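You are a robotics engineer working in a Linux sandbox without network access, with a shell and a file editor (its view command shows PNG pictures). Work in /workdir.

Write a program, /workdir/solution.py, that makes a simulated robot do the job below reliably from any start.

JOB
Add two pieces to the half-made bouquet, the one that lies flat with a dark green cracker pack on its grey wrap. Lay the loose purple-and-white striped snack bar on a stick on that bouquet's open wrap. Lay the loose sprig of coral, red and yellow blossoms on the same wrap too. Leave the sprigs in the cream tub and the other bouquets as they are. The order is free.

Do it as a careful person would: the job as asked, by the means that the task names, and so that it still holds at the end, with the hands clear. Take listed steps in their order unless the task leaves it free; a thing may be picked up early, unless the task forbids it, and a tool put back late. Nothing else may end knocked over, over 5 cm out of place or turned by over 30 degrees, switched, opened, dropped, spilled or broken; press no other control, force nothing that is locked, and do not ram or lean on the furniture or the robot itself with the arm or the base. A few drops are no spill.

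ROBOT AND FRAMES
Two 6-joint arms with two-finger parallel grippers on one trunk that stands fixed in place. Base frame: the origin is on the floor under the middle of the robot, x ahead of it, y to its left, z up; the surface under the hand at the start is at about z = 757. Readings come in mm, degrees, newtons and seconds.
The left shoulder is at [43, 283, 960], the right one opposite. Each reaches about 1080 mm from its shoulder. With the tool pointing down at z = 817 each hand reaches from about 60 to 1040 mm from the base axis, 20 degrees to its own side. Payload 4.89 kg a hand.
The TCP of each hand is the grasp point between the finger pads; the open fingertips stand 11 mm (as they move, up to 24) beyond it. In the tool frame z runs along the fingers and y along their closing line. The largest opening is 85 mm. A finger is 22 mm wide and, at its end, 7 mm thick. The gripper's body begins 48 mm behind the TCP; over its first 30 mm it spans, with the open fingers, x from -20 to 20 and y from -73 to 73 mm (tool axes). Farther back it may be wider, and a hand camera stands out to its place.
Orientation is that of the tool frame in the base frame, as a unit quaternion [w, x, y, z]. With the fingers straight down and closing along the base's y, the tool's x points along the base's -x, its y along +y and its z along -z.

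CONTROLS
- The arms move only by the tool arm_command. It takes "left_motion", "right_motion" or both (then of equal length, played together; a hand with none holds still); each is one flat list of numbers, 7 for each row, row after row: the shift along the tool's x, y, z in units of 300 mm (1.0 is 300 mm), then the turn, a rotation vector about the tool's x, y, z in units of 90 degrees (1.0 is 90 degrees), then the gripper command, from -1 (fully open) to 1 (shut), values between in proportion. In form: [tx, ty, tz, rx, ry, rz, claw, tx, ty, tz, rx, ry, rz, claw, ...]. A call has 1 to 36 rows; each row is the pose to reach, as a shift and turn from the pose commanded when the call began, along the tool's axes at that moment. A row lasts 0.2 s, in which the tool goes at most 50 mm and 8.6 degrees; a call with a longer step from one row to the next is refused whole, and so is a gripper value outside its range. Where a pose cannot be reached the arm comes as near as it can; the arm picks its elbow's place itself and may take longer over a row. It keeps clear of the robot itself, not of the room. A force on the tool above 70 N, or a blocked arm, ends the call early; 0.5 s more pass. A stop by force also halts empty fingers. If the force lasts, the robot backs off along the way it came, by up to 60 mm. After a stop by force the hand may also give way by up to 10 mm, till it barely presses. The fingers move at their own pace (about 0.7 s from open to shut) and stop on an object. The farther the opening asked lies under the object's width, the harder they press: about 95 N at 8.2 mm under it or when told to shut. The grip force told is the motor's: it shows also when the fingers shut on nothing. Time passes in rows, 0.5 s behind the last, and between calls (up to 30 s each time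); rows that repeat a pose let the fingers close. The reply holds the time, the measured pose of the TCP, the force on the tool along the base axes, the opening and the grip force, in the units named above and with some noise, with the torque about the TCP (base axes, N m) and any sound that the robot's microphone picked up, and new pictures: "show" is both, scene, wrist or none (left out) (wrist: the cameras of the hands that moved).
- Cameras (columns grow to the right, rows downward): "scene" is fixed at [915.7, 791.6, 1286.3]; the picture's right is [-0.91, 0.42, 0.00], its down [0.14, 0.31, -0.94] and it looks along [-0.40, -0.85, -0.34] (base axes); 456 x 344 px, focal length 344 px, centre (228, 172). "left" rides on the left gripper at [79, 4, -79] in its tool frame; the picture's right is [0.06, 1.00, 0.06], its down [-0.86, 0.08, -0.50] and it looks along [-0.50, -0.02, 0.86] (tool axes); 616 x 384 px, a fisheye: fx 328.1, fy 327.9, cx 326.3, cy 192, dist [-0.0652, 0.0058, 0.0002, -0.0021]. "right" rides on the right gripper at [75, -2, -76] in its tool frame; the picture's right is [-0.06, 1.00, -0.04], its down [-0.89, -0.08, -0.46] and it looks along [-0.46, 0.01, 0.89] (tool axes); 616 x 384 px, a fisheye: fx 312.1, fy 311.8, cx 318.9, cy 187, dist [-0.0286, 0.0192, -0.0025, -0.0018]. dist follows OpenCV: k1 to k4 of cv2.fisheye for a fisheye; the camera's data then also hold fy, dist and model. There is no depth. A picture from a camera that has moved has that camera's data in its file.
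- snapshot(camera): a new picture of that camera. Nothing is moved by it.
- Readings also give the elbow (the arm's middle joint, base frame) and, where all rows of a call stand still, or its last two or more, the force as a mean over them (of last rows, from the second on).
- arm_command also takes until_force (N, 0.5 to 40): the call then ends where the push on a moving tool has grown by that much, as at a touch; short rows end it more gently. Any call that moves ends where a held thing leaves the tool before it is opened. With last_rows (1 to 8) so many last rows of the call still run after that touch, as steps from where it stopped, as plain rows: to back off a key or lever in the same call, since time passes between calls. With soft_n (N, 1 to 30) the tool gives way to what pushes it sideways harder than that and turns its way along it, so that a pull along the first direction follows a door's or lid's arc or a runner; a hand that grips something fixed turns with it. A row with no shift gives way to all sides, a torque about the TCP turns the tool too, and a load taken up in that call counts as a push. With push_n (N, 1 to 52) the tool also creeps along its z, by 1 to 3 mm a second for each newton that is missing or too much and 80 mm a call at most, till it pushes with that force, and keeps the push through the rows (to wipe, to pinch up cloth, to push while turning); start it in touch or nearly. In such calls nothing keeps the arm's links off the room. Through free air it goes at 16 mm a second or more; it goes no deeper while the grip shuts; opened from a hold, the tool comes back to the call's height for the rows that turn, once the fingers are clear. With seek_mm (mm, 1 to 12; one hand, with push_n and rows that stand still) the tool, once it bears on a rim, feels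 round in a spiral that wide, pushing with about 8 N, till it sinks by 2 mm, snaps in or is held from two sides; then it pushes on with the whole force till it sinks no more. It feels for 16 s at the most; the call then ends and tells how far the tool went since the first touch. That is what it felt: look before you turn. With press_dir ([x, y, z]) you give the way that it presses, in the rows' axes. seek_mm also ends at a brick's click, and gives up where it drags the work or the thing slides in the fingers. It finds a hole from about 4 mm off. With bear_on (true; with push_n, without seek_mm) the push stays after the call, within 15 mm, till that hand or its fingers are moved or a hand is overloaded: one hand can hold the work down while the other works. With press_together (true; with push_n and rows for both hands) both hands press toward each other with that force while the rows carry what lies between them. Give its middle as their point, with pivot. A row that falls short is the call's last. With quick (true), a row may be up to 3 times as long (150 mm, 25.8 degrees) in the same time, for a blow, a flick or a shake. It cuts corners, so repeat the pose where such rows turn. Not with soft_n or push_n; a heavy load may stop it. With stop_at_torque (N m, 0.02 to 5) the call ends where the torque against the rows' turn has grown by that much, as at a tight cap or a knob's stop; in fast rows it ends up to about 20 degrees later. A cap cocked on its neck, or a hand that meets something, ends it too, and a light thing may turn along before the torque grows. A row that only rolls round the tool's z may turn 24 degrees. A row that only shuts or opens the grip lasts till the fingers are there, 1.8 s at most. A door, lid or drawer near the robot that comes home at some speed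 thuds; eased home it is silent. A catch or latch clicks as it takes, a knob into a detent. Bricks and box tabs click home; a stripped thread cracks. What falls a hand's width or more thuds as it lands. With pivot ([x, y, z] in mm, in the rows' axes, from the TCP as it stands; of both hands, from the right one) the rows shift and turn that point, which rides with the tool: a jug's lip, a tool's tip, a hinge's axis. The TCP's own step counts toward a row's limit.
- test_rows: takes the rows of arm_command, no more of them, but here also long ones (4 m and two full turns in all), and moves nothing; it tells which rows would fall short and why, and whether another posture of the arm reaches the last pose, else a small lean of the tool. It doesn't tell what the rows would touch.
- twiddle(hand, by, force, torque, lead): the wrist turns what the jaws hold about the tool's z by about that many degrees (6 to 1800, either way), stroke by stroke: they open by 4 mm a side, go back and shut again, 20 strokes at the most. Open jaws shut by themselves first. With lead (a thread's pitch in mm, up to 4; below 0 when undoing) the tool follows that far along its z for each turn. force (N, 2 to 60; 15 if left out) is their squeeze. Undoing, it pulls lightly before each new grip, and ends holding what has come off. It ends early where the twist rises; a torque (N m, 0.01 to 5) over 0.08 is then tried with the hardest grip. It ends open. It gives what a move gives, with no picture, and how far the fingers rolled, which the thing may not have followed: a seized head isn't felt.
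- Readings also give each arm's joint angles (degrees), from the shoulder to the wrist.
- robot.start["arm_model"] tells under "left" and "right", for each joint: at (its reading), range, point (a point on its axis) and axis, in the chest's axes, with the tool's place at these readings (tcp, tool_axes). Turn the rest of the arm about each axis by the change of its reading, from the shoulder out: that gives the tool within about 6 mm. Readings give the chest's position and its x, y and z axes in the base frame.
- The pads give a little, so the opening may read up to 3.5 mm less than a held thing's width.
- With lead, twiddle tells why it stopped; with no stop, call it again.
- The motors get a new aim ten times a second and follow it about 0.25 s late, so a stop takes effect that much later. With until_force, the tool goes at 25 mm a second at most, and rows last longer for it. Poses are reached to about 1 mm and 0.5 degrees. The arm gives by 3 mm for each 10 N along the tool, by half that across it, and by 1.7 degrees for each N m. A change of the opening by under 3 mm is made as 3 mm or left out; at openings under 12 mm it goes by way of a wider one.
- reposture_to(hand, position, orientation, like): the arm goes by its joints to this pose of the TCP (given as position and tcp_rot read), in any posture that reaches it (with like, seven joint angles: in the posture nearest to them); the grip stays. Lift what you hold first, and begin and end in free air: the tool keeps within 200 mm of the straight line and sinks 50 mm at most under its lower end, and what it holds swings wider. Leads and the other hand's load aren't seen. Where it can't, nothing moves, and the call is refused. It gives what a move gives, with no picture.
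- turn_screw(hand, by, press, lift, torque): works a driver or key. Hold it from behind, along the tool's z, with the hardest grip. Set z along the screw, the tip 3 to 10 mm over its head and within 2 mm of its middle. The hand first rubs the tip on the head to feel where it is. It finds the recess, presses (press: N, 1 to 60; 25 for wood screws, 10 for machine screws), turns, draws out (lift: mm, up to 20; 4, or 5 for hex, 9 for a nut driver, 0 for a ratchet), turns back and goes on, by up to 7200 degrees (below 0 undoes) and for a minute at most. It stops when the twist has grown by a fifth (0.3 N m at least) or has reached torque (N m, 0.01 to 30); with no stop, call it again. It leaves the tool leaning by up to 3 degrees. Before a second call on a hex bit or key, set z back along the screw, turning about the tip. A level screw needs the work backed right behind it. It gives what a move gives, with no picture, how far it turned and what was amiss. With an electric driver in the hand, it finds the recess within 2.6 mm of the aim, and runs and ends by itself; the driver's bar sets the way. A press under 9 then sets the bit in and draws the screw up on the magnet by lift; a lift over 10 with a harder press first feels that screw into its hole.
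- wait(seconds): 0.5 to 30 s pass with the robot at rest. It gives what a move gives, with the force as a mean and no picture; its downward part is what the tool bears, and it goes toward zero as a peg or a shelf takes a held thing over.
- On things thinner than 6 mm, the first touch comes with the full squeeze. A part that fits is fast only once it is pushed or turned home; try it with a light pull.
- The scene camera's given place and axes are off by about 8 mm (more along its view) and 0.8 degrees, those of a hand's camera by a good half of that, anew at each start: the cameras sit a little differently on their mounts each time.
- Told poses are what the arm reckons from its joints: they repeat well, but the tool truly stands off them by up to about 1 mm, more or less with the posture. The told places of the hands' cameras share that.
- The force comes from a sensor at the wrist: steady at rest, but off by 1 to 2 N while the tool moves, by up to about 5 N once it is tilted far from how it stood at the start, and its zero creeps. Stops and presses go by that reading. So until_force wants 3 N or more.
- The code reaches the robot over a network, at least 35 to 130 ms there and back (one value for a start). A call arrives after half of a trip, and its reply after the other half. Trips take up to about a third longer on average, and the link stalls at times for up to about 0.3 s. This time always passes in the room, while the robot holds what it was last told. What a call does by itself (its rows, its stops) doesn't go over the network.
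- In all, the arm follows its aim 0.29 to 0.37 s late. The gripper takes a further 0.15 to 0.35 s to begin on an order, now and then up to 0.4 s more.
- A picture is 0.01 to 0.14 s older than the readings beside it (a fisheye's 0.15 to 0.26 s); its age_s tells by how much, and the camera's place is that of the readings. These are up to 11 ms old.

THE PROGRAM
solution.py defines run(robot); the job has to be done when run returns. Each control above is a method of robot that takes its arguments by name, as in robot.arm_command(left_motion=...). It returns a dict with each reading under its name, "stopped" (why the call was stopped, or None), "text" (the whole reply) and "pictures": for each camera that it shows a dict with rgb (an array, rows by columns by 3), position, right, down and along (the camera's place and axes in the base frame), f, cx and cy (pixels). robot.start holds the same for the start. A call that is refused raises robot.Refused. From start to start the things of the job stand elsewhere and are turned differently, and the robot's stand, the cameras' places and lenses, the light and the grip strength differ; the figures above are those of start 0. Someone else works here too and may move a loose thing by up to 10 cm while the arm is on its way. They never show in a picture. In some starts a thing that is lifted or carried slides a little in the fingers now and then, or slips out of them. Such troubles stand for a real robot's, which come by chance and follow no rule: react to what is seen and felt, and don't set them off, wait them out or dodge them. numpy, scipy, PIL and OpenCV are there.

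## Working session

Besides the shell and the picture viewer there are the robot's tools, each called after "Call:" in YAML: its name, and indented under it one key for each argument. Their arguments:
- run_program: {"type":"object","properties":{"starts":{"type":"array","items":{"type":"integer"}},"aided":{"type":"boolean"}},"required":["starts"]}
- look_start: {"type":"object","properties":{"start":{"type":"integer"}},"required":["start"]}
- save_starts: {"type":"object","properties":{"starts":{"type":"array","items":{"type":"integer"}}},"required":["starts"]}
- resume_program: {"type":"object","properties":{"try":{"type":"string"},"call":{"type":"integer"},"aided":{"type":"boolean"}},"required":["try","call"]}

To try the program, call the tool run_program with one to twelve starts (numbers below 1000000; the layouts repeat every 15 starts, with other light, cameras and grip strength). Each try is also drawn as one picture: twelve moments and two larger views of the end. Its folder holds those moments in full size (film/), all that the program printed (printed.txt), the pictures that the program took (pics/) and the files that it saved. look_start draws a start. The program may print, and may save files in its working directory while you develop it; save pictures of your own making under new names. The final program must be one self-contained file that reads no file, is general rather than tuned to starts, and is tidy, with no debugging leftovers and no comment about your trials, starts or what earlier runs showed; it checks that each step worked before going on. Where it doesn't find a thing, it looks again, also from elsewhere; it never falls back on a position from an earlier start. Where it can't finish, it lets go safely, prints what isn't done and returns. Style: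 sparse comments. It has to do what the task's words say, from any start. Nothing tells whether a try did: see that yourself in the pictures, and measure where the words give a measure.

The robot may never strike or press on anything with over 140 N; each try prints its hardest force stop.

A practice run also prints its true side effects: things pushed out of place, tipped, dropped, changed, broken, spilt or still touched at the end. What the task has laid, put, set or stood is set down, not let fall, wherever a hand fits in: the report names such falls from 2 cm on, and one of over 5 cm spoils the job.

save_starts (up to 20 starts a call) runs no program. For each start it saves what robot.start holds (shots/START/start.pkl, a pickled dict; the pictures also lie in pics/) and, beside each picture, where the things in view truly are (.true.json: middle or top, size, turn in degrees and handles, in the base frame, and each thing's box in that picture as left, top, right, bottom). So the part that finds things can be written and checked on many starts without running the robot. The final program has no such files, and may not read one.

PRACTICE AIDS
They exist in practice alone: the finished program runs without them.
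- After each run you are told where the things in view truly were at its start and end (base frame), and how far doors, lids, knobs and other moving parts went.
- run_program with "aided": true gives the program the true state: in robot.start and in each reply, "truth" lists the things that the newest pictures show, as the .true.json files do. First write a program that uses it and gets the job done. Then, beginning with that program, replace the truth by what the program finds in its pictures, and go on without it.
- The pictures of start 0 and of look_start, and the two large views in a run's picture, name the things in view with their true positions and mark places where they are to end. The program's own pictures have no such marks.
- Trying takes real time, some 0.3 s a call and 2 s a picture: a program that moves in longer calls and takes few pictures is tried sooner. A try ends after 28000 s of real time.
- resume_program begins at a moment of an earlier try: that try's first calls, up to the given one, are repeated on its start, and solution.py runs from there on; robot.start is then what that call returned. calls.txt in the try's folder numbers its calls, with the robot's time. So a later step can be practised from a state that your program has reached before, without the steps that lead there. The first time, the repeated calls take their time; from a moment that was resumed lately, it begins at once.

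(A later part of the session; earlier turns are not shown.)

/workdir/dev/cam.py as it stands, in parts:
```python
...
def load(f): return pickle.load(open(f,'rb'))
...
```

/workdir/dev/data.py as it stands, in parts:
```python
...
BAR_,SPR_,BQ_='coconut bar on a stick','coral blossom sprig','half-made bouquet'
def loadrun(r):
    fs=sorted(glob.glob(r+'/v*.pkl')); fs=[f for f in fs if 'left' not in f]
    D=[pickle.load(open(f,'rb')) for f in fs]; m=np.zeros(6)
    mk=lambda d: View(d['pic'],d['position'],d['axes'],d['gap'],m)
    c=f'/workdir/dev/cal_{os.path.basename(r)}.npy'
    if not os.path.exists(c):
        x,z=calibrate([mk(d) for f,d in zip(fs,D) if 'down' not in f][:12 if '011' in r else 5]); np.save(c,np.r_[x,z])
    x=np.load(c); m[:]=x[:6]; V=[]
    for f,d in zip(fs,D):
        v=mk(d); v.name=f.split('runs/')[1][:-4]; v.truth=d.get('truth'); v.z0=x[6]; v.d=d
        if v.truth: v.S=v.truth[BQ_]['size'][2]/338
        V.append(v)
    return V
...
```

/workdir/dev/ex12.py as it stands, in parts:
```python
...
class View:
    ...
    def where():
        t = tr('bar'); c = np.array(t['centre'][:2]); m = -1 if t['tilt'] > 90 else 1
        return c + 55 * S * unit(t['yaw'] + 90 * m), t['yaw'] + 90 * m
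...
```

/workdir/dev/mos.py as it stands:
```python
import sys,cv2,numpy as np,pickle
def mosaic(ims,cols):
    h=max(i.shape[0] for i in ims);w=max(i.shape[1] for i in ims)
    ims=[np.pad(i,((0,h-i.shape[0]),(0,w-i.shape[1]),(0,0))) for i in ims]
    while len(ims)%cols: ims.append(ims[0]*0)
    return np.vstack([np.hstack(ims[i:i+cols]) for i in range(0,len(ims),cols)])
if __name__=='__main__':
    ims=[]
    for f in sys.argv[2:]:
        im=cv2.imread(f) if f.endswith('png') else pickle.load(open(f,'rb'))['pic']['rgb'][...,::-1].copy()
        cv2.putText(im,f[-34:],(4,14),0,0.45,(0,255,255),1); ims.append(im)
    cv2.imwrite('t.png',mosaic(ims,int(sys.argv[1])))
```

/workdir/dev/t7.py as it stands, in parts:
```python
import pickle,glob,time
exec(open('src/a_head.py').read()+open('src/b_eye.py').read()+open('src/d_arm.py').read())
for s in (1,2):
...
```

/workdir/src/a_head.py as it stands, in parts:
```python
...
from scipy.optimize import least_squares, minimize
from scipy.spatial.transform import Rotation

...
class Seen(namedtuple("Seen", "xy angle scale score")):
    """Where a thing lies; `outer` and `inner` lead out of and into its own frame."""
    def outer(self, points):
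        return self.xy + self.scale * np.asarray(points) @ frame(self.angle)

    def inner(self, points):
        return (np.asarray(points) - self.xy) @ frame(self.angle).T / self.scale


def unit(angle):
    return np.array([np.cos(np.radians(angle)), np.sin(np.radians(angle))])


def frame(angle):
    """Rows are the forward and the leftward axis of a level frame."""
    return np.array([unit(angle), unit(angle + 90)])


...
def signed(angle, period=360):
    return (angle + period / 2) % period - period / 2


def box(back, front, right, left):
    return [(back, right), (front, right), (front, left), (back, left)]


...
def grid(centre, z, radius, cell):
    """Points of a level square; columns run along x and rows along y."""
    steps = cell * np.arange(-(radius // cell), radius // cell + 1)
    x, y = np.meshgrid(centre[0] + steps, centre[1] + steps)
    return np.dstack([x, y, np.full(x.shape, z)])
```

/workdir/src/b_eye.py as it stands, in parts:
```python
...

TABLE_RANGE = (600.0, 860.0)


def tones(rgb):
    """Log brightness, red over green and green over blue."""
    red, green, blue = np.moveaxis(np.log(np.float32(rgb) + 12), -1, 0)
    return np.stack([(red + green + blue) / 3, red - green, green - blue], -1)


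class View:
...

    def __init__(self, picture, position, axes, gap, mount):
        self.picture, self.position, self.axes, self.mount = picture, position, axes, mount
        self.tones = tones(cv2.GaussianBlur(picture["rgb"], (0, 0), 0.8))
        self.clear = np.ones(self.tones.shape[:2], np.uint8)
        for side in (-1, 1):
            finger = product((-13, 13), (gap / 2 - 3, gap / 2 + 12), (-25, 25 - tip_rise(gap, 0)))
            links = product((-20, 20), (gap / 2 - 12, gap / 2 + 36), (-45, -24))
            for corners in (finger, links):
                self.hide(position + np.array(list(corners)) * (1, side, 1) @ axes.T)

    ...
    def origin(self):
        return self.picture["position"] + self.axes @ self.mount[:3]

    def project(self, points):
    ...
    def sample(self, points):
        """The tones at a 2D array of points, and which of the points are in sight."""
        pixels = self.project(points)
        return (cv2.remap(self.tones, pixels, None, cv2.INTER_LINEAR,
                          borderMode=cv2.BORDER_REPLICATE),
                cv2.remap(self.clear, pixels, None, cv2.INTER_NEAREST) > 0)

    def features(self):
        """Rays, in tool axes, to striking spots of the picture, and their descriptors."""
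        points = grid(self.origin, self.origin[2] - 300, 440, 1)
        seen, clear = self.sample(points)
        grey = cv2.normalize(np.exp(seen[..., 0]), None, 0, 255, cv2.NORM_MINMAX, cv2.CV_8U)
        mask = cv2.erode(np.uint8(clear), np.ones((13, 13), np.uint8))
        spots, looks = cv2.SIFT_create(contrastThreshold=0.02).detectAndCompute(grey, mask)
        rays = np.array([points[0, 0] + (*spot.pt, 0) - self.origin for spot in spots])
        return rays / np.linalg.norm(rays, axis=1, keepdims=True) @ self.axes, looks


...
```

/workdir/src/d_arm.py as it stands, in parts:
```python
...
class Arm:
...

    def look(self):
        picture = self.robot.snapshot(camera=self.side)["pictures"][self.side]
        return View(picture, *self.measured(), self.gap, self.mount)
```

View /workdir/t.png

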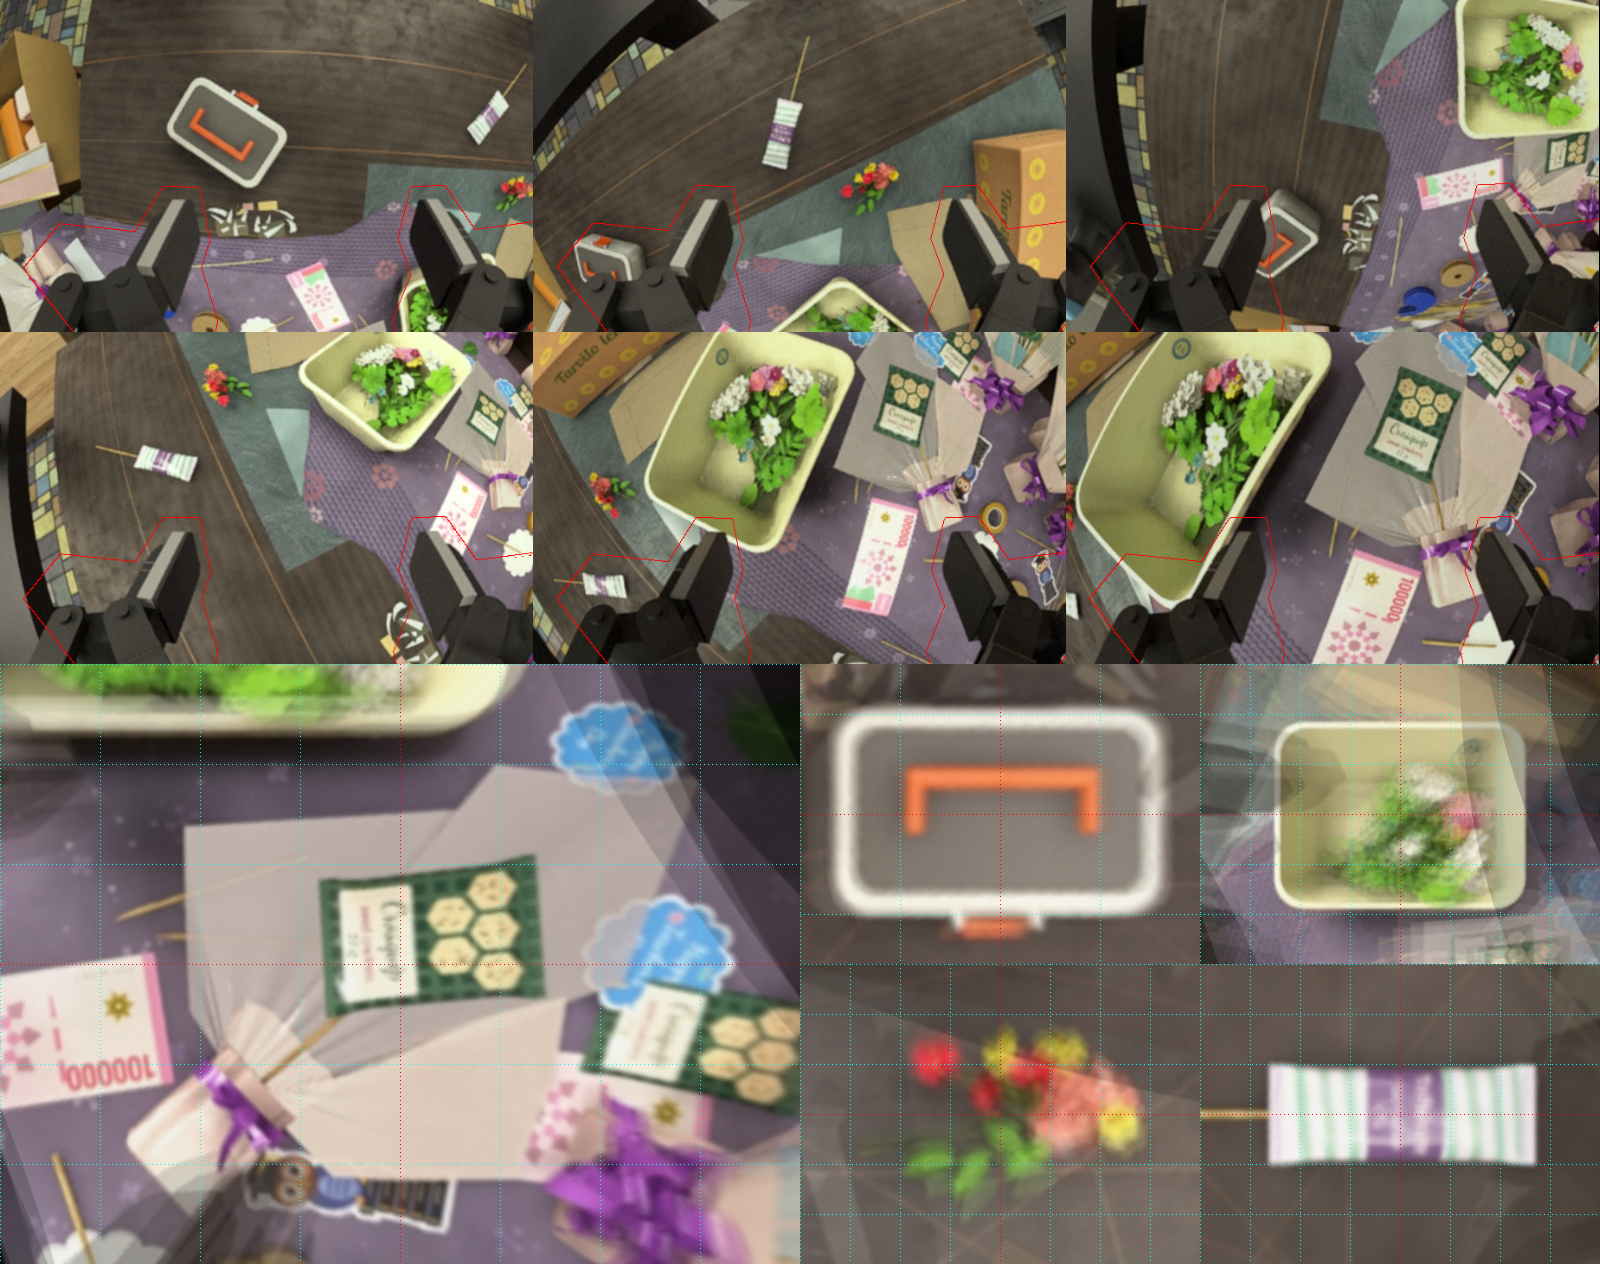

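```bash
cd /workdir && cat > src/c_find.py <<'E'
# --------------------------------------------------------- finding things

WOOD, MAT, WRAP, BLUSH = (92, 82, 76), (112, 96, 114), (172, 156, 150), (220, 197, 184)
PAPER, PURPLE, BAMBOO = (226, 229, 222), (140, 100, 150), (205, 170, 112)
CORAL, RED, YELLOW, LEAF = (215, 115, 95), (200, 48, 45), (200, 170, 50), (92, 130, 50)

# z: the height of the top; tone: how the camera sees its wood; scale: the size of things.
Table = namedtuple("Table", "z tone scale")


class Pattern:
    """A thing's look from above, painted from patches of (outline, height, colour)."""

    def __init__(self, patches, least, cell=4, brightness=1.0):
        self.least, self.cell, self.weights = least, cell, np.float32([brightness, 1.3, 1.0])
        self.radius = int(max(np.hypot(*np.transpose(patch[0])).max() for patch in patches)) + 1
        canvas = np.zeros((2 * self.radius + 1, 2 * self.radius + 1, 5), np.float32)
        for outline, height, rgb in patches:
            mask = np.zeros(canvas.shape[:2], np.uint8)
            cv2.fillPoly(mask, [np.int32(np.round(outline)) + self.radius], 1)
            canvas[mask > 0] = (*(tones(rgb) - tones(WOOD)), height, 1)
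        rows, columns = np.multiply(np.nonzero(canvas[::cell // 2, ::cell // 2, 4]), cell // 2)
        soft = cv2.GaussianBlur(canvas, (0, 0), 1.2)[rows, columns]
        self.points = np.column_stack([columns, rows]) - self.radius
        self.tones = self.weights * soft[:, :3] / soft[:, 4:]
        self.heights = canvas[rows, columns, 3]

    @staticmethod
    def likeness(painted, mean, square, cross):
        """1 for a perfect match, from the moments of the tones that were seen."""
        offset = ((mean - painted.mean(0)) ** 2).sum(-1)
        return (2 * cross - 0.3 * offset) / (square - (mean ** 2).sum(-1) + painted.var(0).sum())

    def score(self, view, table, seen):
        points = np.column_stack([seen.outer(self.points), table.z + table.scale * self.heights])
        found, clear = view.sample(points[None])
        if clear.mean() < 0.55:
            return -1.0
        found, painted = self.weights * (found[clear] - table.tone), self.tones[clear[0]]
        cross = (found * (painted - painted.mean(0))).sum(1).mean()
        likeness = self.likeness(painted, found.mean(0), (found ** 2).sum(1).mean(), cross)
        return likeness - 0.2 * (1 - clear.mean()) - 2 * np.log(seen.scale / table.scale) ** 2

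    def guesses(self, view, table, centre, radius, allowed):
        reach = int(self.radius * table.scale / self.cell) + 1
        points = grid(centre, table.z + self.heights.mean(), radius + reach * self.cell, self.cell)
        found, clear = view.sample(points)
        found = self.weights * (found - table.tone) * clear[..., None]
        layers = np.dstack([found, (found ** 2).sum(-1), found])
        paint = np.column_stack([np.ones((len(self.tones), 4)), self.tones - self.tones.mean(0)])
        angles, scores = np.arange(0, 360, 12), []
        for angle in angles:
            cells = np.int32(np.round(reach - self.points @ frame(angle) * table.scale / self.cell))
            kernel = np.zeros((2 * reach + 1, 2 * reach + 1, 7), np.float32)
            np.add.at(kernel, (cells[:, 1], cells[:, 0]), paint / len(paint))
            sums = fftconvolve(layers, kernel, "same", axes=(0, 1))
            scores.append(self.likeness(self.tones, sums[..., :3], sums[..., 3],
                                        sums[..., 4:].sum(-1)))
        places = points[..., :2]
        wanted = (np.linalg.norm(places - centre, axis=-1) <= radius) & allowed(places)
        best = np.where(wanted, np.max(scores, 0), -1)
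        for _ in range(3):
            row, column = np.unravel_index(best.argmax(), best.shape)
            if best[row, column] < 0.2:
                return
            angle = angles[np.argmax([score[row, column] for score in scores])]
            yield from (Seen(places[row, column], angle + flip, table.scale, 0) for flip in (0, 180))
            best[np.linalg.norm(places - places[row, column], axis=-1) < 25] = -1

    def refine(self, view, table, guess):
        def moved(change):
            return Seen(guess.xy + change[:2], guess.angle + change[2],
                        guess.scale * np.exp(change[3] / 100), 0)

        simplex = np.vstack([np.zeros(4), 4 * np.eye(4)])
        fit = minimize(lambda change: -self.score(view, table, moved(change)), simplex[0],
                       method="Nelder-Mead",
                       options={"initial_simplex": simplex, "xatol": 0.3, "fatol": 0.002})
        return moved(fit.x)._replace(score=-fit.fun)

    def match(self, view, table, centre, radius, allowed):
        fits = [self.refine(view, table, guess)
                for guess in self.guesses(view, table, centre, radius, allowed)]
        return [fit for fit in fits if fit.score >= self.least]


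def disc(x, y, radius):
    return [(x, y) + radius * unit(angle) for angle in range(0, 360, 30)]


def bar_front(ground, least):
    return Pattern([(box(-63, 63, -28, 28), 9, ground), (box(-150, -60, -6, 6), 2, ground),
                    (box(-150, -50, -1, 1), 2, BAMBOO), (box(-53, 53, -19, 19), 9, PAPER),
                    (box(-14, 15, -18, 18), 13, PURPLE)], least)


def sprig_side(side):
    spots = [(5, 0, 56, WOOD), (6, -15, 11, LEAF), (-14, -25, 8, LEAF), (-30, -19, 7, LEAF),
             (31, 0, 19, CORAL), (47, -4, 7, YELLOW), (24, 25, 9, YELLOW), (0, 23, 8, YELLOW),
             (-27, 22, 9, RED), (13, 17, 8, RED), (-5, 8, 7, RED)]
    return Pattern([(disc(x, side * y, radius), 17, rgb) for x, y, radius, rgb in spots],
                   0.5, brightness=0.0)


BAR_FRONTS = [bar_front(WOOD, 0.7), bar_front(WRAP, 0.6)]
BAR_BACK = Pattern([(box(-68, 68, -34, 34), 8, WOOD), (box(-150, -60, -6, 6), 6, WOOD),
                    (box(-53, 53, -19, 19), 8, PAPER), (box(-150, 5, -1, 1), 10, BAMBOO)], 0.75)
SPRIG_SIDES = [sprig_side(1), sprig_side(-1)]

WRAP_OUTLINE = [(-107, 68), (25, 78), (48, 99), (147, 90), (80, -17), (65, -106), (-22, -104),
                (-105, -28)]
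HANDLE_OUTLINE = [(-135, -80), (-75, -20), (-42, -60), (-101, -118)]
BOUQUET = Pattern([
    ([(-122, 10), (-122, 82), (20, 90), (20, 10)], 4, MAT),
    (WRAP_OUTLINE, 5, WRAP),
    ([(-60, -58), (-30, -54), (80, -17), (65, -106), (-22, -104)], 11, BLUSH),
    (HANDLE_OUTLINE, 30, BLUSH),
    ([(-100, -47), (-91, -43), (-58, -80), (-66, -88), (-88, -80)], 35, (135, 60, 135)),
    ([(-40, 42), (67, 54), (74, -17), (-36, -27)], 11, (60, 85, 58)),
    ([(-30, 38), (4, 41), (8, -16), (-26, -20)], 14, (220, 208, 188)),
    ([(13, 30), (35, 33), (36, 44), (54, 45), (59, -10), (40, -13), (38, -6), (16, -5)], 14,
     (195, 175, 125)),
], 0.6, cell=6)

CASE_OUTLINE, TUB_OUTLINE = box(-82, 82, -51, 51), box(-124, 124, -92, 92)
CASE = Pattern([(box(-92, 92, -61, 61), 67, WOOD), (CASE_OUTLINE, 67, (232, 226, 215)),
                (box(-71, 71, -40, 41), 67, (136, 122, 114)),
                (box(-47, 49, -9, 23), 72, (235, 120, 70)),
                (box(-38, 40, -9, 13), 67, (136, 122, 114))], 0.6, cell=6)
TUB = Pattern([(box(-145, 145, -112, 80), 94, MAT), (TUB_OUTLINE, 94, (232, 225, 180)),
               (box(-116, 116, -84, 84), 94, (180, 170, 115)),
               (disc(0, -20, 58), 45, (95, 135, 52))], 0.5, cell=8)


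E
sed -i 's/^from scipy.spatial.transform/from scipy.signal import fftconvolve\nfrom scipy.spatial.transform/' src/a_head.py
cat > dev/t9.py <<'E'
exec(open('dev/data.py').read())
from multiprocessing import Pool
cv2.setNumThreads(1)
def truth(v,k):
    n={'bar':BAR_,'sprig':SPR_,'bq':BQ_,'case':'craft case','tub':'cream flower tub'}[k]
    t=v.truth.get(n) or v.last.get(n)
    if not t: return None
    m=-1 if t['tilt']>90 else 1;c=np.array(t['centre'][:2])
    if k=='bar': return Seen(c+55*v.S*unit(t['yaw']+90*m),t['yaw']+90*m,v.S,t['tilt'])
    return Seen(c,t['yaw']+{'sprig':180+12*m,'bq':47,'case':0,'tub':90}[k],v.S,t['tilt'])
PAT={'bar':BAR_FRONTS+[BAR_BACK],'sprig':SPRIG_SIDES,'bq':[BOUQUET],'case':[CASE],'tub':[TUB]}
def work(r):
    V=loadrun(r); t,c=V[0].sample(grid((400,0),V[0].z0,130,4)); tab=Table(V[0].z0,np.median(t[c],0),V[0].S); out=[]
    for v in V:
        v.last=V[-1].truth
        for k in sys.argv[1].split(','):
            if k in('case','tub') and 'survey' not in v.name: continue
            T=truth(v,k)
            if T is None: continue
            for i,p in enumerate(PAT[k]):
                p.least=-5
                for f in p.match(v,tab,v.origin[:2],min(450,v.origin[2]-v.z0),lambda q:q[...,0]>215):
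                    out.append((v.name,k,i,f.score,T.inner(f.xy),signed(f.angle-T.angle),f.scale/v.S,T.score,truth(v,'bq').inner(f.xy)))
    return out
if __name__=='__main__':
    t=time.time();O=sum(Pool(2).map(work,sorted(sum([glob.glob(g) for g in sys.argv[2:]],[]))),[]);pickle.dump(O,open('dev/out.pkl','wb'));print(time.time()-t)
E
cat > dev/t10.py <<'E'
import pickle,numpy as np,sys
O=pickle.load(open('dev/out.pkl','rb'))
for k in dict.fromkeys(o[1] for o in O):
    P=[o for o in O if o[1]==k];good={}
    for o in sorted(P,key=lambda o:o[3]):
        if np.linalg.norm(o[4])<25: good[o[0]]=o
    G=sorted(good.values(),key=lambda o:o[3])
    print('==',k,len(G),'score pct',np.round(np.percentile([o[3] for o in G],[10,25,50,90]),2),'err',np.round(np.median([[*o[4],o[5],o[6]] for o in G],0),2),'abs90',np.round(np.percentile(np.abs([[*o[4],o[5]] for o in G]),90,axis=0),1))
    for o in [o for o in G if k in o[0] or k not in('bar','sprig')][:int(sys.argv[1])]: print('  low',o[0],o[2],'%.2f'%o[3],np.round(o[4]),round(o[5]),'tilt',o[7])
    for i in set(o[2] for o in P):
        seen=[]
        for o in sorted([o for o in P if o[2]==i and np.linalg.norm(o[4])>70],key=lambda o:-o[3]):
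            if len(seen)<3 and all(np.linalg.norm(o[8]-s)>40 for s in seen): seen.append(o[8]); print('  false',i,o[0],'%.2f'%o[3],np.round(o[8]))
E
OMP_NUM_THREADS=1 OPENBLAS_NUM_THREADS=1 python3 dev/t9.py bar,sprig,bq,case,tub 'runs/011*' 'runs/018*' && python3 dev/t10.py 6
```

```text
233.52578282356262
== bar 96 score pct [0.55 0.63 0.78 0.89] err [ 0.98 -0.6  -0.11  0.98] abs90 [  5.5   5.2 179.4]
  low 011_start3/v13_right_bar_down 0 0.43 [ 0. -3.] 3 tilt 21
  low 011_start3/v10_right_bar_down 0 0.43 [ 1. -4.] 1 tilt 15
  low 011_start3/v07_right_bar_down 0 0.44 [ 1. -4.] 4 tilt 21
  low 011_start9/v11_right_bar_down 0 0.47 [-0. -3.] -1 tilt 18
  low 011_start9/v09_right_bar_lost 0 0.50 [-3. -3.] -1 tilt 18
  low 011_start2/v05_right_bar_down 2 0.55 [ 8. -2.] -176 tilt 21
  false 0 011_start2/v01_right_survey 0.57 [-527.  -35.]
  false 0 011_start0/v01_right_survey 0.54 [-474.  -51.]
  false 0 018_start8/v01_survey 0.54 [-597. -132.]
  false 1 018_start14/v03_survey 0.64 [-73. -83.]
  false 1 018_start13/v04_survey 0.56 [-117. -128.]
  false 1 018_start8/v03_survey 0.55 [-106.  -40.]
  false 2 011_start1/v06_right_bar_lost 0.71 [-528.  -20.]
  false 2 018_start2/v04_survey 0.70 [-503.  -68.]
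  false 2 011_start9/v09_right_bar_lost 0.64 [-131. -155.]
== sprig 65 score pct [0.43 0.68 0.75 0.87] err [-0.43  0.59  0.42  0.99] abs90 [6.2 7.2 6.2]
  low 011_start9/v18_right_sprig_held 0 0.28 [-14.  -5.] 5 tilt 44
  low 011_start4/v24_right_sprig_held 1 0.38 [18.  8.] -2 tilt 163
  low 011_start1/v13_right_sprig_held 0 0.41 [  9. -13.] -8 tilt 71
  low 011_start0/v17_right_sprig_held 1 0.41 [15. 13.] 156 tilt 34
  low 011_start3/v17_right_sprig_held 0 0.41 [12.  2.] 2 tilt 39
  low 011_start4/v20_right_sprig_down 1 0.64 [-1. -3.] 4 tilt 163
  false 0 011_start4/v14_right_bar_lost 0.48 [ 279. -171.]
  false 0 011_start9/v03_right_far 0.46 [-539.  -95.]
  false 0 011_start4/v10_right_bar_lost 0.46 [ 209. -186.]
  false 1 011_start4/v10_right_bar_lost 0.47 [ 261. -229.]
  false 1 011_start9/v03_right_far 0.46 [-516.  -68.]
  false 1 011_start3/v03_right_far 0.44 [-585. -130.]
== bq 49 score pct [0.57 0.64 0.74 0.8 ] err [0.36 0.92 0.32 0.99] abs90 [2.2 3.3 1.4]
  low 011_start9/v11_right_bar_down 0 -0.05 [-20.  11.] -127 tilt 93
  low 018_start8/v03_survey 0 0.44 [ 1. -3.] 2 tilt 92
  low 011_start1/v14_right_sprig_placed 0 0.45 [-2.  1.] 1 tilt 93
  low 018_start13/v03_survey 0 0.50 [ 2. -4.] 2 tilt 92
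  low 011_start1/v13_right_sprig_held 0 0.51 [-1.  2.] 1 tilt 93
  low 011_start1/v10_right_bar_placed 0 0.58 [-1.  2.] 1 tilt 93
  false 0 018_start2/v03_survey 0.41 [-174. -110.]
  false 0 018_start14/v02_survey 0.35 [-127.  146.]
  false 0 011_start4/v24_right_sprig_held 0.33 [  21. -135.]
== case 15 score pct [0.64 0.67 0.73 0.83] err [-1.65  0.47 -0.03  0.99] abs90 [4.8 2.6 0.7]
  low 018_start13/v03_survey 0 -1.00 [-8. -6.] -176 tilt 0
  low 018_start8/v03_survey 0 0.64 [-1. -1.] -1 tilt 0
  low 018_start2/v03_survey 0 0.65 [-5.  3.] 0 tilt 0
  low 018_start5/v01_survey 0 0.67 [-0.  1.] 1 tilt 0
  low 011_start9/v01_right_survey 0 0.67 [ 0. -1.] 0 tilt 0
  low 018_start5/v03_survey 0 0.70 [-0.  1.] 0 tilt 0
  false 0 018_start14/v03_survey 0.40 [240. 216.]
  false 0 018_start8/v03_survey 0.33 [-765.  168.]
  false 0 011_start9/v01_right_survey 0.30 [-842.   19.]
== tub 21 score pct [0.52 0.57 0.59 0.64] err [-1.97 -1.16 -0.03  1.01] abs90 [4.5 2.9 1.1]
  low 018_start2/v04_survey 0 0.48 [-23.   0.] -5 tilt 0
  low 018_start2/v03_survey 0 0.51 [-15. -17.] -132 tilt 0
  low 018_start14/v05_survey 0 0.52 [-0. -1.] 1 tilt 0
  low 018_start5/v05_survey 0 0.54 [-1. -3.] 0 tilt 0
  low 018_start14/v02_survey 0 0.55 [-3.  2.] -1 tilt 0
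  low 018_start14/v03_survey 0 0.57 [-1. -0.] 0 tilt 0
  false 0 018_start14/v05_survey 0.30 [ 159. -346.]
  false 0 018_start5/v05_survey 0.29 [ 165. -271.]
  false 0 018_start5/v01_survey 0.21 [-191.  174.]
```

```bash
cd /workdir && cat > dev/t11.py <<'E'
exec(open('dev/t9.py').read().split("def work")[0])
np.set_printoptions(precision=2,suppress=True,linewidth=200)
ims=[]
for r in sorted(glob.glob('runs/011*')+glob.glob('runs/018*')):
    V=loadrun(r); t,c=V[0].sample(grid((400,0),V[0].z0,130,4)); w=np.median(t[c],0)
    v=[v for v in V if 'above' in v.name][0]; v.last={}; T=truth(v,'bar')
    def m(b,z=10):
        a,c=np.meshgrid(np.arange(b[0],b[1]),np.arange(b[2],b[3])); return (v.sample(np.dstack([T.outer(np.dstack([a,c])),np.full(a.shape,v.z0+z)]))[0]).mean((0,1))-w
    if '018_start0' not in r and '018_start2' not in r: print(r[5:],w,'paper',m((18,50,-16,16)),'band',m((-12,12,-16,16)),'side',m((-50,50,22,28)),m((-50,50,-28,-22))[0])
    for v in V:
        if any(v.name.startswith(n) for n in ('011_start3/v13','011_start3/v04','011_start9/v11','011_start9/v09','011_start2/v05','011_start1/v14')): ims.append(cv2.resize(v.picture['rgb'],(500,312)))
cv2.imwrite('t.png',mosaic(ims,3)[...,::-1])
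E
python3 dev/t11.py
```

```text
011_start0 [ 4.74  0.12 -0.02] paper [ 0.68 -0.1  -0.01] band [ 0.27  0.07 -0.21] side [-0.06 -0.   -0.  ] 0.29819012
011_start1 [ 4.33  0.07 -0.01] paper [ 1.11 -0.16  0.01] band [ 0.7   0.06 -0.23] side [-0.12 -0.03 -0.01] -0.043509483
011_start2 [4.49 0.12 0.06] paper [ 0.96 -0.18 -0.01] band [ 0.62  0.05 -0.24] side [-0.19 -0.03 -0.02] 0.009623051
011_start3 [ 4.45  0.12 -0.06] paper [ 0.79 -0.16  0.  ] band [ 0.65  0.03 -0.2 ] side [-0.07 -0.02 -0.  ] -0.13191748
011_start4 [4.48 0.04 0.03] paper [ 1.01 -0.13  0.  ] band [ 0.39  0.06 -0.21] side [ 0.01 -0.01 -0.01] -0.36342716
011_start9 [4.52 0.05 0.11] paper [ 0.81 -0.12 -0.04] band [ 0.58  0.09 -0.26] side [-0.43 -0.   -0.  ] -0.22023726
018_start13 [4.51 0.09 0.15] paper [ 0.71 -0.16 -0.04] band [ 0.52  0.03 -0.24] side [-0.33 -0.01 -0.  ] -0.17393112
018_start14 [4.76 0.06 0.14] paper [ 0.66 -0.13 -0.1 ] band [ 0.43  0.04 -0.31] side [-0.34  0.   -0.01] -0.13554764
018_start5 [4.82 0.19 0.04] paper [ 0.58 -0.16 -0.01] band [ 0.28  0.06 -0.22] side [-0.22 -0.01 -0.01] -0.3851285
018_start8 [4.62 0.11 0.19] paper [ 0.93 -0.13 -0.14] band [ 0.62  0.1  -0.33] side [-0.07 -0.   -0.01] -0.26387596
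```

View /workdir/t.png

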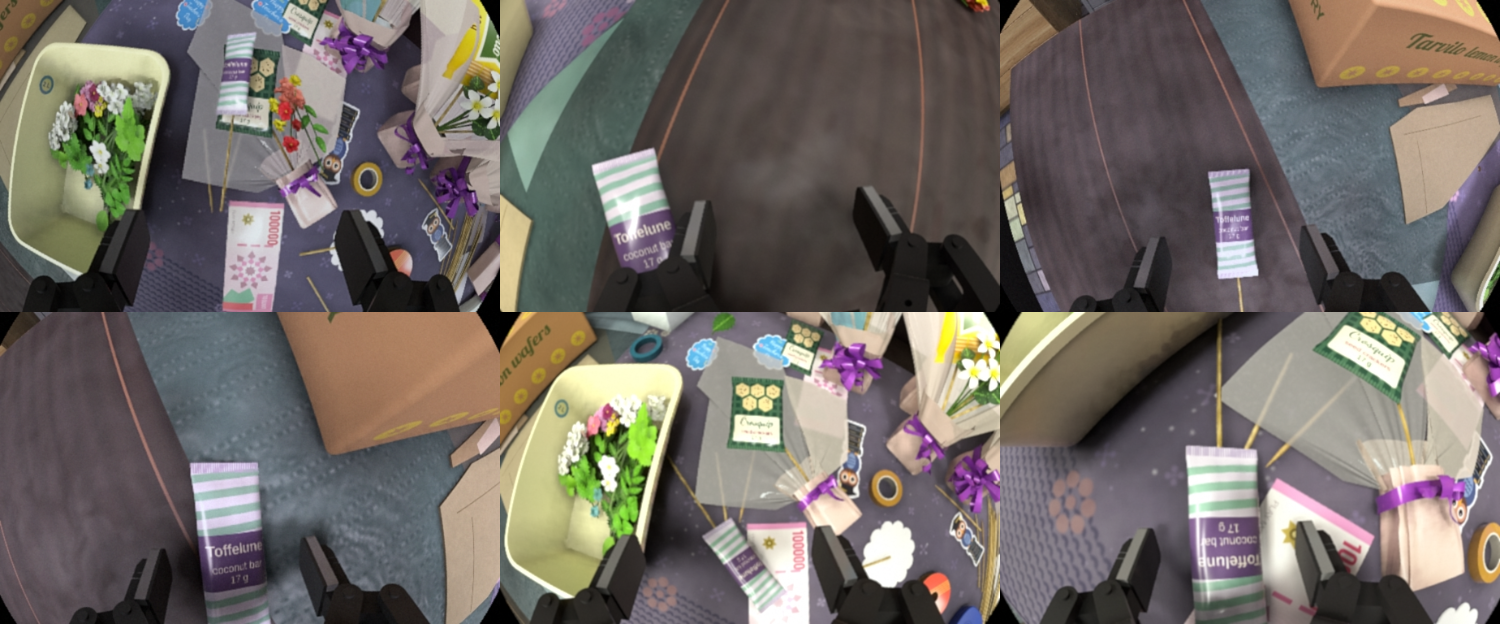

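```bash
cd /workdir && python3 - <<'E'
import re
p='src/b_eye.py';s=open(p).read()
s=s.replace('''    def __init__(self, picture, position, axes, gap, mount):
        self.picture, self.position, self.axes, self.mount = picture, position, axes, mount
        self.tones = tones(cv2.GaussianBlur(picture["rgb"], (0, 0), 0.8))
''','''    def __init__(self, picture, position, axes, gap, mount, table_z):
        self.picture, self.axes, self.mount = picture, axes, mount
        blur = SOFTNESS * picture["f"] / (self.origin[2] - table_z)
        self.tones = cv2.GaussianBlur(tones(picture["rgb"]), (0, 0), blur)
''')
s=s.replace('''TABLE_RANGE = (600.0, 860.0)
''','''TABLE_RANGE = (600.0, 860.0)
SOFTNESS = 2.2
''')
s=s.replace('''        seen, clear = self.sample(points)
        grey = cv2.normalize(np.exp(seen[..., 0]), None, 0, 255, cv2.NORM_MINMAX, cv2.CV_8U)
        mask = cv2.erode(np.uint8(clear), np.ones((13, 13), np.uint8))
''','''        grey = cv2.cvtColor(self.picture["rgb"], cv2.COLOR_RGB2GRAY)
        grey = cv2.normalize(cv2.GaussianBlur(grey, (0, 0), 0.8), None, 0, 255, cv2.NORM_MINMAX)
        grey = cv2.remap(grey, self.project(points), None, cv2.INTER_LINEAR)
        mask = cv2.erode(np.uint8(self.sample(points)[1]), np.ones((13, 13), np.uint8))
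''')
open(p,'w').write(s)
p='src/d_arm.py';s=open(p).read()
s=s.replace("def look(self):","def look(self, table_z):").replace("self.gap, self.mount)","self.gap, self.mount, table_z)")
open(p,'w').write(s)
p='src/c_find.py';s=open(p).read()
s=s.replace('''    """A thing's look from above, painted from patches of (outline, height, colour)."""
''','''    """A thing's look from above, painted from patches of (outline, height, colour).

    A patch of WOOD stands for any dark ground.
    """
''')
s=s.replace('''        canvas = np.zeros((2 * self.radius + 1, 2 * self.radius + 1, 5), np.float32)''','''        canvas = np.zeros((2 * self.radius + 1, 2 * self.radius + 1, 6), np.float32)''')
s=s.replace("(*(tones(rgb) - tones(WOOD)), height, 1)","(*(tones(rgb) - tones(WOOD)), rgb == WOOD, height, 1)")
s=s.replace('''        soft = cv2.GaussianBlur(canvas, (0, 0), 1.2)[rows, columns]
''','''        soft = cv2.GaussianBlur(canvas, (0, 0), SOFTNESS)[rows, columns]
        soft /= soft[:, 5:]
''').replace("::cell // 2, 4])","::cell // 2, 5])")
s=s.replace('''        self.tones = self.weights * soft[:, :3] / soft[:, 4:]
        self.heights = canvas[rows, columns, 3]
''','''        self.tones, self.heights = self.weights * soft[:, :3], soft[:, 4]
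        self.leeway = [soft[:, 3:4] * self.weights * limit for limit in GROUND_RANGE]
''')
s=s.replace('''        found, painted = self.weights * (found[clear] - table.tone), self.tones[clear[0]]
''','''        found = self.weights * (found - table.tone)
        found -= np.clip(found - self.tones, *self.leeway)
        found, painted = found[clear], self.tones[clear[0]]
''')
s=s.replace('''            yield from (Seen(places[row, column], angle + flip, table.scale, 0) for flip in (0, 180))
''','''            yield Seen(places[row, column], angle, table.scale, 0)
''')
s=s.replace("PAPER, PURPLE, BAMBOO = (226, 229, 222), (140, 100, 150), (205, 170, 112)","PAPER, PURPLE = (203, 212, 203), (150, 118, 142)")
s=s.replace("# z: the height of the top;","GROUND_RANGE = (-0.8, -0.3, -0.2), (0.25, 0.05, 0.05)\n\n# z: the height of the top;").replace("(92, 130, 50)\n\nGROUND","(92, 130, 50)\nGROUND")
a=s.index("def bar_front");b=s.index("def sprig_side")
s=s[:a]+s[b:]
a=s.index("BAR_FRONTS =");b=s.index("SPRIG_SIDES")
s=s[:a]+'''BAR_OUTLINE = box(-53, 53, -19, 19)
BAR_FRONT = Pattern([(box(-62, 62, -28, 28), 9, WOOD), (BAR_OUTLINE, 9, PAPER),
                     (box(-15, 15, -18, 18), 12, PURPLE)], 0.6, brightness=0.4)
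BAR_BACK = Pattern([(box(-68, 68, -34, 34), 8, WOOD), (BAR_OUTLINE, 8, (238, 232, 224))], 0.75)
'''+s[b:]
s+='''def stick_contrast(view, table, bar):
    """How clearly a pale stick leaves the bar's rear end."""
    along, aside = np.meshgrid(np.arange(-140, -62, 2), np.arange(-16, 17))
    points = np.dstack([bar.outer(np.dstack([along, aside])), np.full(along.shape, table.z + 4)])
    found, clear = view.sample(points)
    pale = cv2.blur(found[..., 0] + found[..., 2], (5, 1))[:, clear[8:-8].all(0)]
    if pale.shape[1] < 8:
        return FAINT_STICK
    return np.median((pale[6:-6] - np.maximum(pale[:-12], pale[12:])).max(0))


'''
s=s.replace("GROUND_RANGE = (","FAINT_STICK = 0.1\nGROUND_RANGE = (")
open(p,'w').write(s)
p='dev/data.py';s=open(p).read()
s=s.replace("d['gap'],m)","d['gap'],m,d['z0'])");open(p,'w').write(s)
p='dev/t9.py';s=open(p).read()
s=s.replace("BAR_FRONTS+[BAR_BACK]","[BAR_FRONT,BAR_BACK]").replace("truth(v,'bq').inner(f.xy)))","truth(v,'bq').inner(f.xy),st))")
s=s.replace("                    out.append","                    st=[stick_contrast(v,tab,f._replace(angle=f.angle+a)) for a in (0,180)]\n                    if k=='bar' and st[1]>st[0]: f=f._replace(angle=f.angle+180);st=st[::-1]\n                    out.append")
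open(p,'w').write(s)
p='dev/t10.py';s=open(p).read()
s=s.replace("'tilt',o[7])","'tilt',o[7],np.round(o[9],2))").replace("np.round(o[8]))","np.round(o[8]),np.round(o[9],2))").replace("if np.linalg.norm(o[4])<25:","if np.linalg.norm(o[4])<25 and (k!='bar' or o[2]==(o[7]>90)):")
s+='''    if k=='bar':
        print('sticks',np.round(np.percentile([o[9] for o in G],[0,5,25,50,75,95,100],axis=0).T,2),[(o[0],np.round(o[9],2)) for o in G if abs(o[5])>90])
        for fl in (0,1):
            for i in (0,1): print('flipped',fl,'pattern',i,np.round(np.percentile([o[3] for o in P if o[2]==i and (o[7]>90)==fl and np.linalg.norm(o[4])<12],[0,10,50,90,100]),2))
'''
open(p,'w').write(s)
E
export OMP_NUM_THREADS=1 OPENBLAS_NUM_THREADS=1; python3 dev/t9.py bar,sprig 'runs/011*' 'runs/018*' && python3 dev/t10.py 7
```

```text
86.72503423690796
== bar 97 score pct [0.71 0.81 0.88 0.94] err [ 0.68 -0.94  0.07  0.97] abs90 [5.5 5.8 3.2]
  low 011_start2/v05_right_bar_down 0 -1.00 [-1. -5.] 5 tilt 21 [0.1  0.01]
  low 011_start3/v10_right_bar_down 0 0.67 [ 1. -3.] 1 tilt 15 [0.1  0.01]
  low 011_start9/v14_right_bar_down 0 0.68 [0. 0.] 1 tilt 18 [0.35 0.1 ]
  low 011_start1/v08_right_bar_down 0 0.69 [-6. -1.] -1 tilt 6 [0.1  0.01]
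  low 011_start1/v07_right_bar_above 0 0.70 [-4. -1.] -1 tilt 7 [0.53 0.01]
  low 011_start3/v13_right_bar_down 0 0.70 [ 1. -1.] 4 tilt 21 [0.1  0.01]
  low 011_start3/v07_right_bar_down 0 0.71 [ 1. -2.] 3 tilt 21 [0.1  0.02]
  false 0 018_start5/v03_survey 0.77 [-119. -128.] [0.01 0.  ]
  false 0 018_start5/v03_survey 0.72 [-70. -80.] [0.02 0.  ]
  false 0 011_start4/v03_right_far 0.70 [-308.  156.] [0.1  0.01]
  false 1 011_start1/v06_right_bar_lost 0.89 [-529.  -21.] [ 0.1  -0.01]
  false 1 018_start8/v05_survey 0.85 [  8. 224.] [0. 0.]
  false 1 018_start8/v04_survey 0.84 [-673.  470.] [0.08 0.06]
sticks [[ 0.09  0.1   0.19  0.35  0.44  0.6   0.66]
 [-0.06 -0.    0.01  0.01  0.05  0.1   0.1 ]] [('018_start13/v08_above', array([0.1, 0.1])), ('011_start9/v19_right_sprig_placed', array([ 0.1 , -0.02]))]
flipped 0 pattern 0 [-1.    0.73  0.91  0.94  0.97]
flipped 0 pattern 1 [-1.    0.74  0.87  0.94  0.96]
flipped 1 pattern 0 [0.45 0.45 0.45 0.45 0.45]
flipped 1 pattern 1 [0.78 0.79 0.83 0.86 0.86]
== sprig 64 score pct [0.52 0.76 0.84 0.93] err [-0.35  0.04  0.42  0.99] abs90 [6.4 6.7 6.4]
  low 011_start9/v18_right_sprig_held 0 0.34 [-13.  -5.] 7 tilt 44 [0.05 0.1 ]
  low 011_start4/v24_right_sprig_held 1 0.48 [18.  8.] -1 tilt 163 [0.1  0.01]
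  low 011_start3/v17_right_sprig_held 0 0.51 [14.  3.] 3 tilt 39 [0.04 0.1 ]
  low 011_start1/v13_right_sprig_held 0 0.54 [  9. -13.] -7 tilt 71 [0.1  0.04]
  low 011_start4/v20_right_sprig_down 1 0.76 [-1. -3.] 5 tilt 163 [0.1  0.08]
  low 011_start4/v23_right_sprig_down 1 0.81 [ 0. -2.] 2 tilt 172 [0.1  0.02]
  low 011_start4/v19_right_sprig_above 1 0.81 [-1. -2.] 4 tilt 169 [0.13 0.03]
  false 0 011_start4/v10_right_bar_lost 0.58 [ 206. -186.] [0.02 0.04]
  false 0 011_start9/v03_right_far 0.54 [-539.  -95.] [-0.01  0.03]
  false 0 011_start4/v18_right_bar_lost 0.54 [ 266. -159.] [0.01 0.  ]
  false 1 011_start4/v10_right_bar_lost 0.56 [ 261. -229.] [0. 0.]
  false 1 011_start9/v03_right_far 0.53 [-515.  -68.] [-0.01  0.01]
  false 1 018_start5/v01_survey 0.52 [-519. -111.] [0.   0.01]
```

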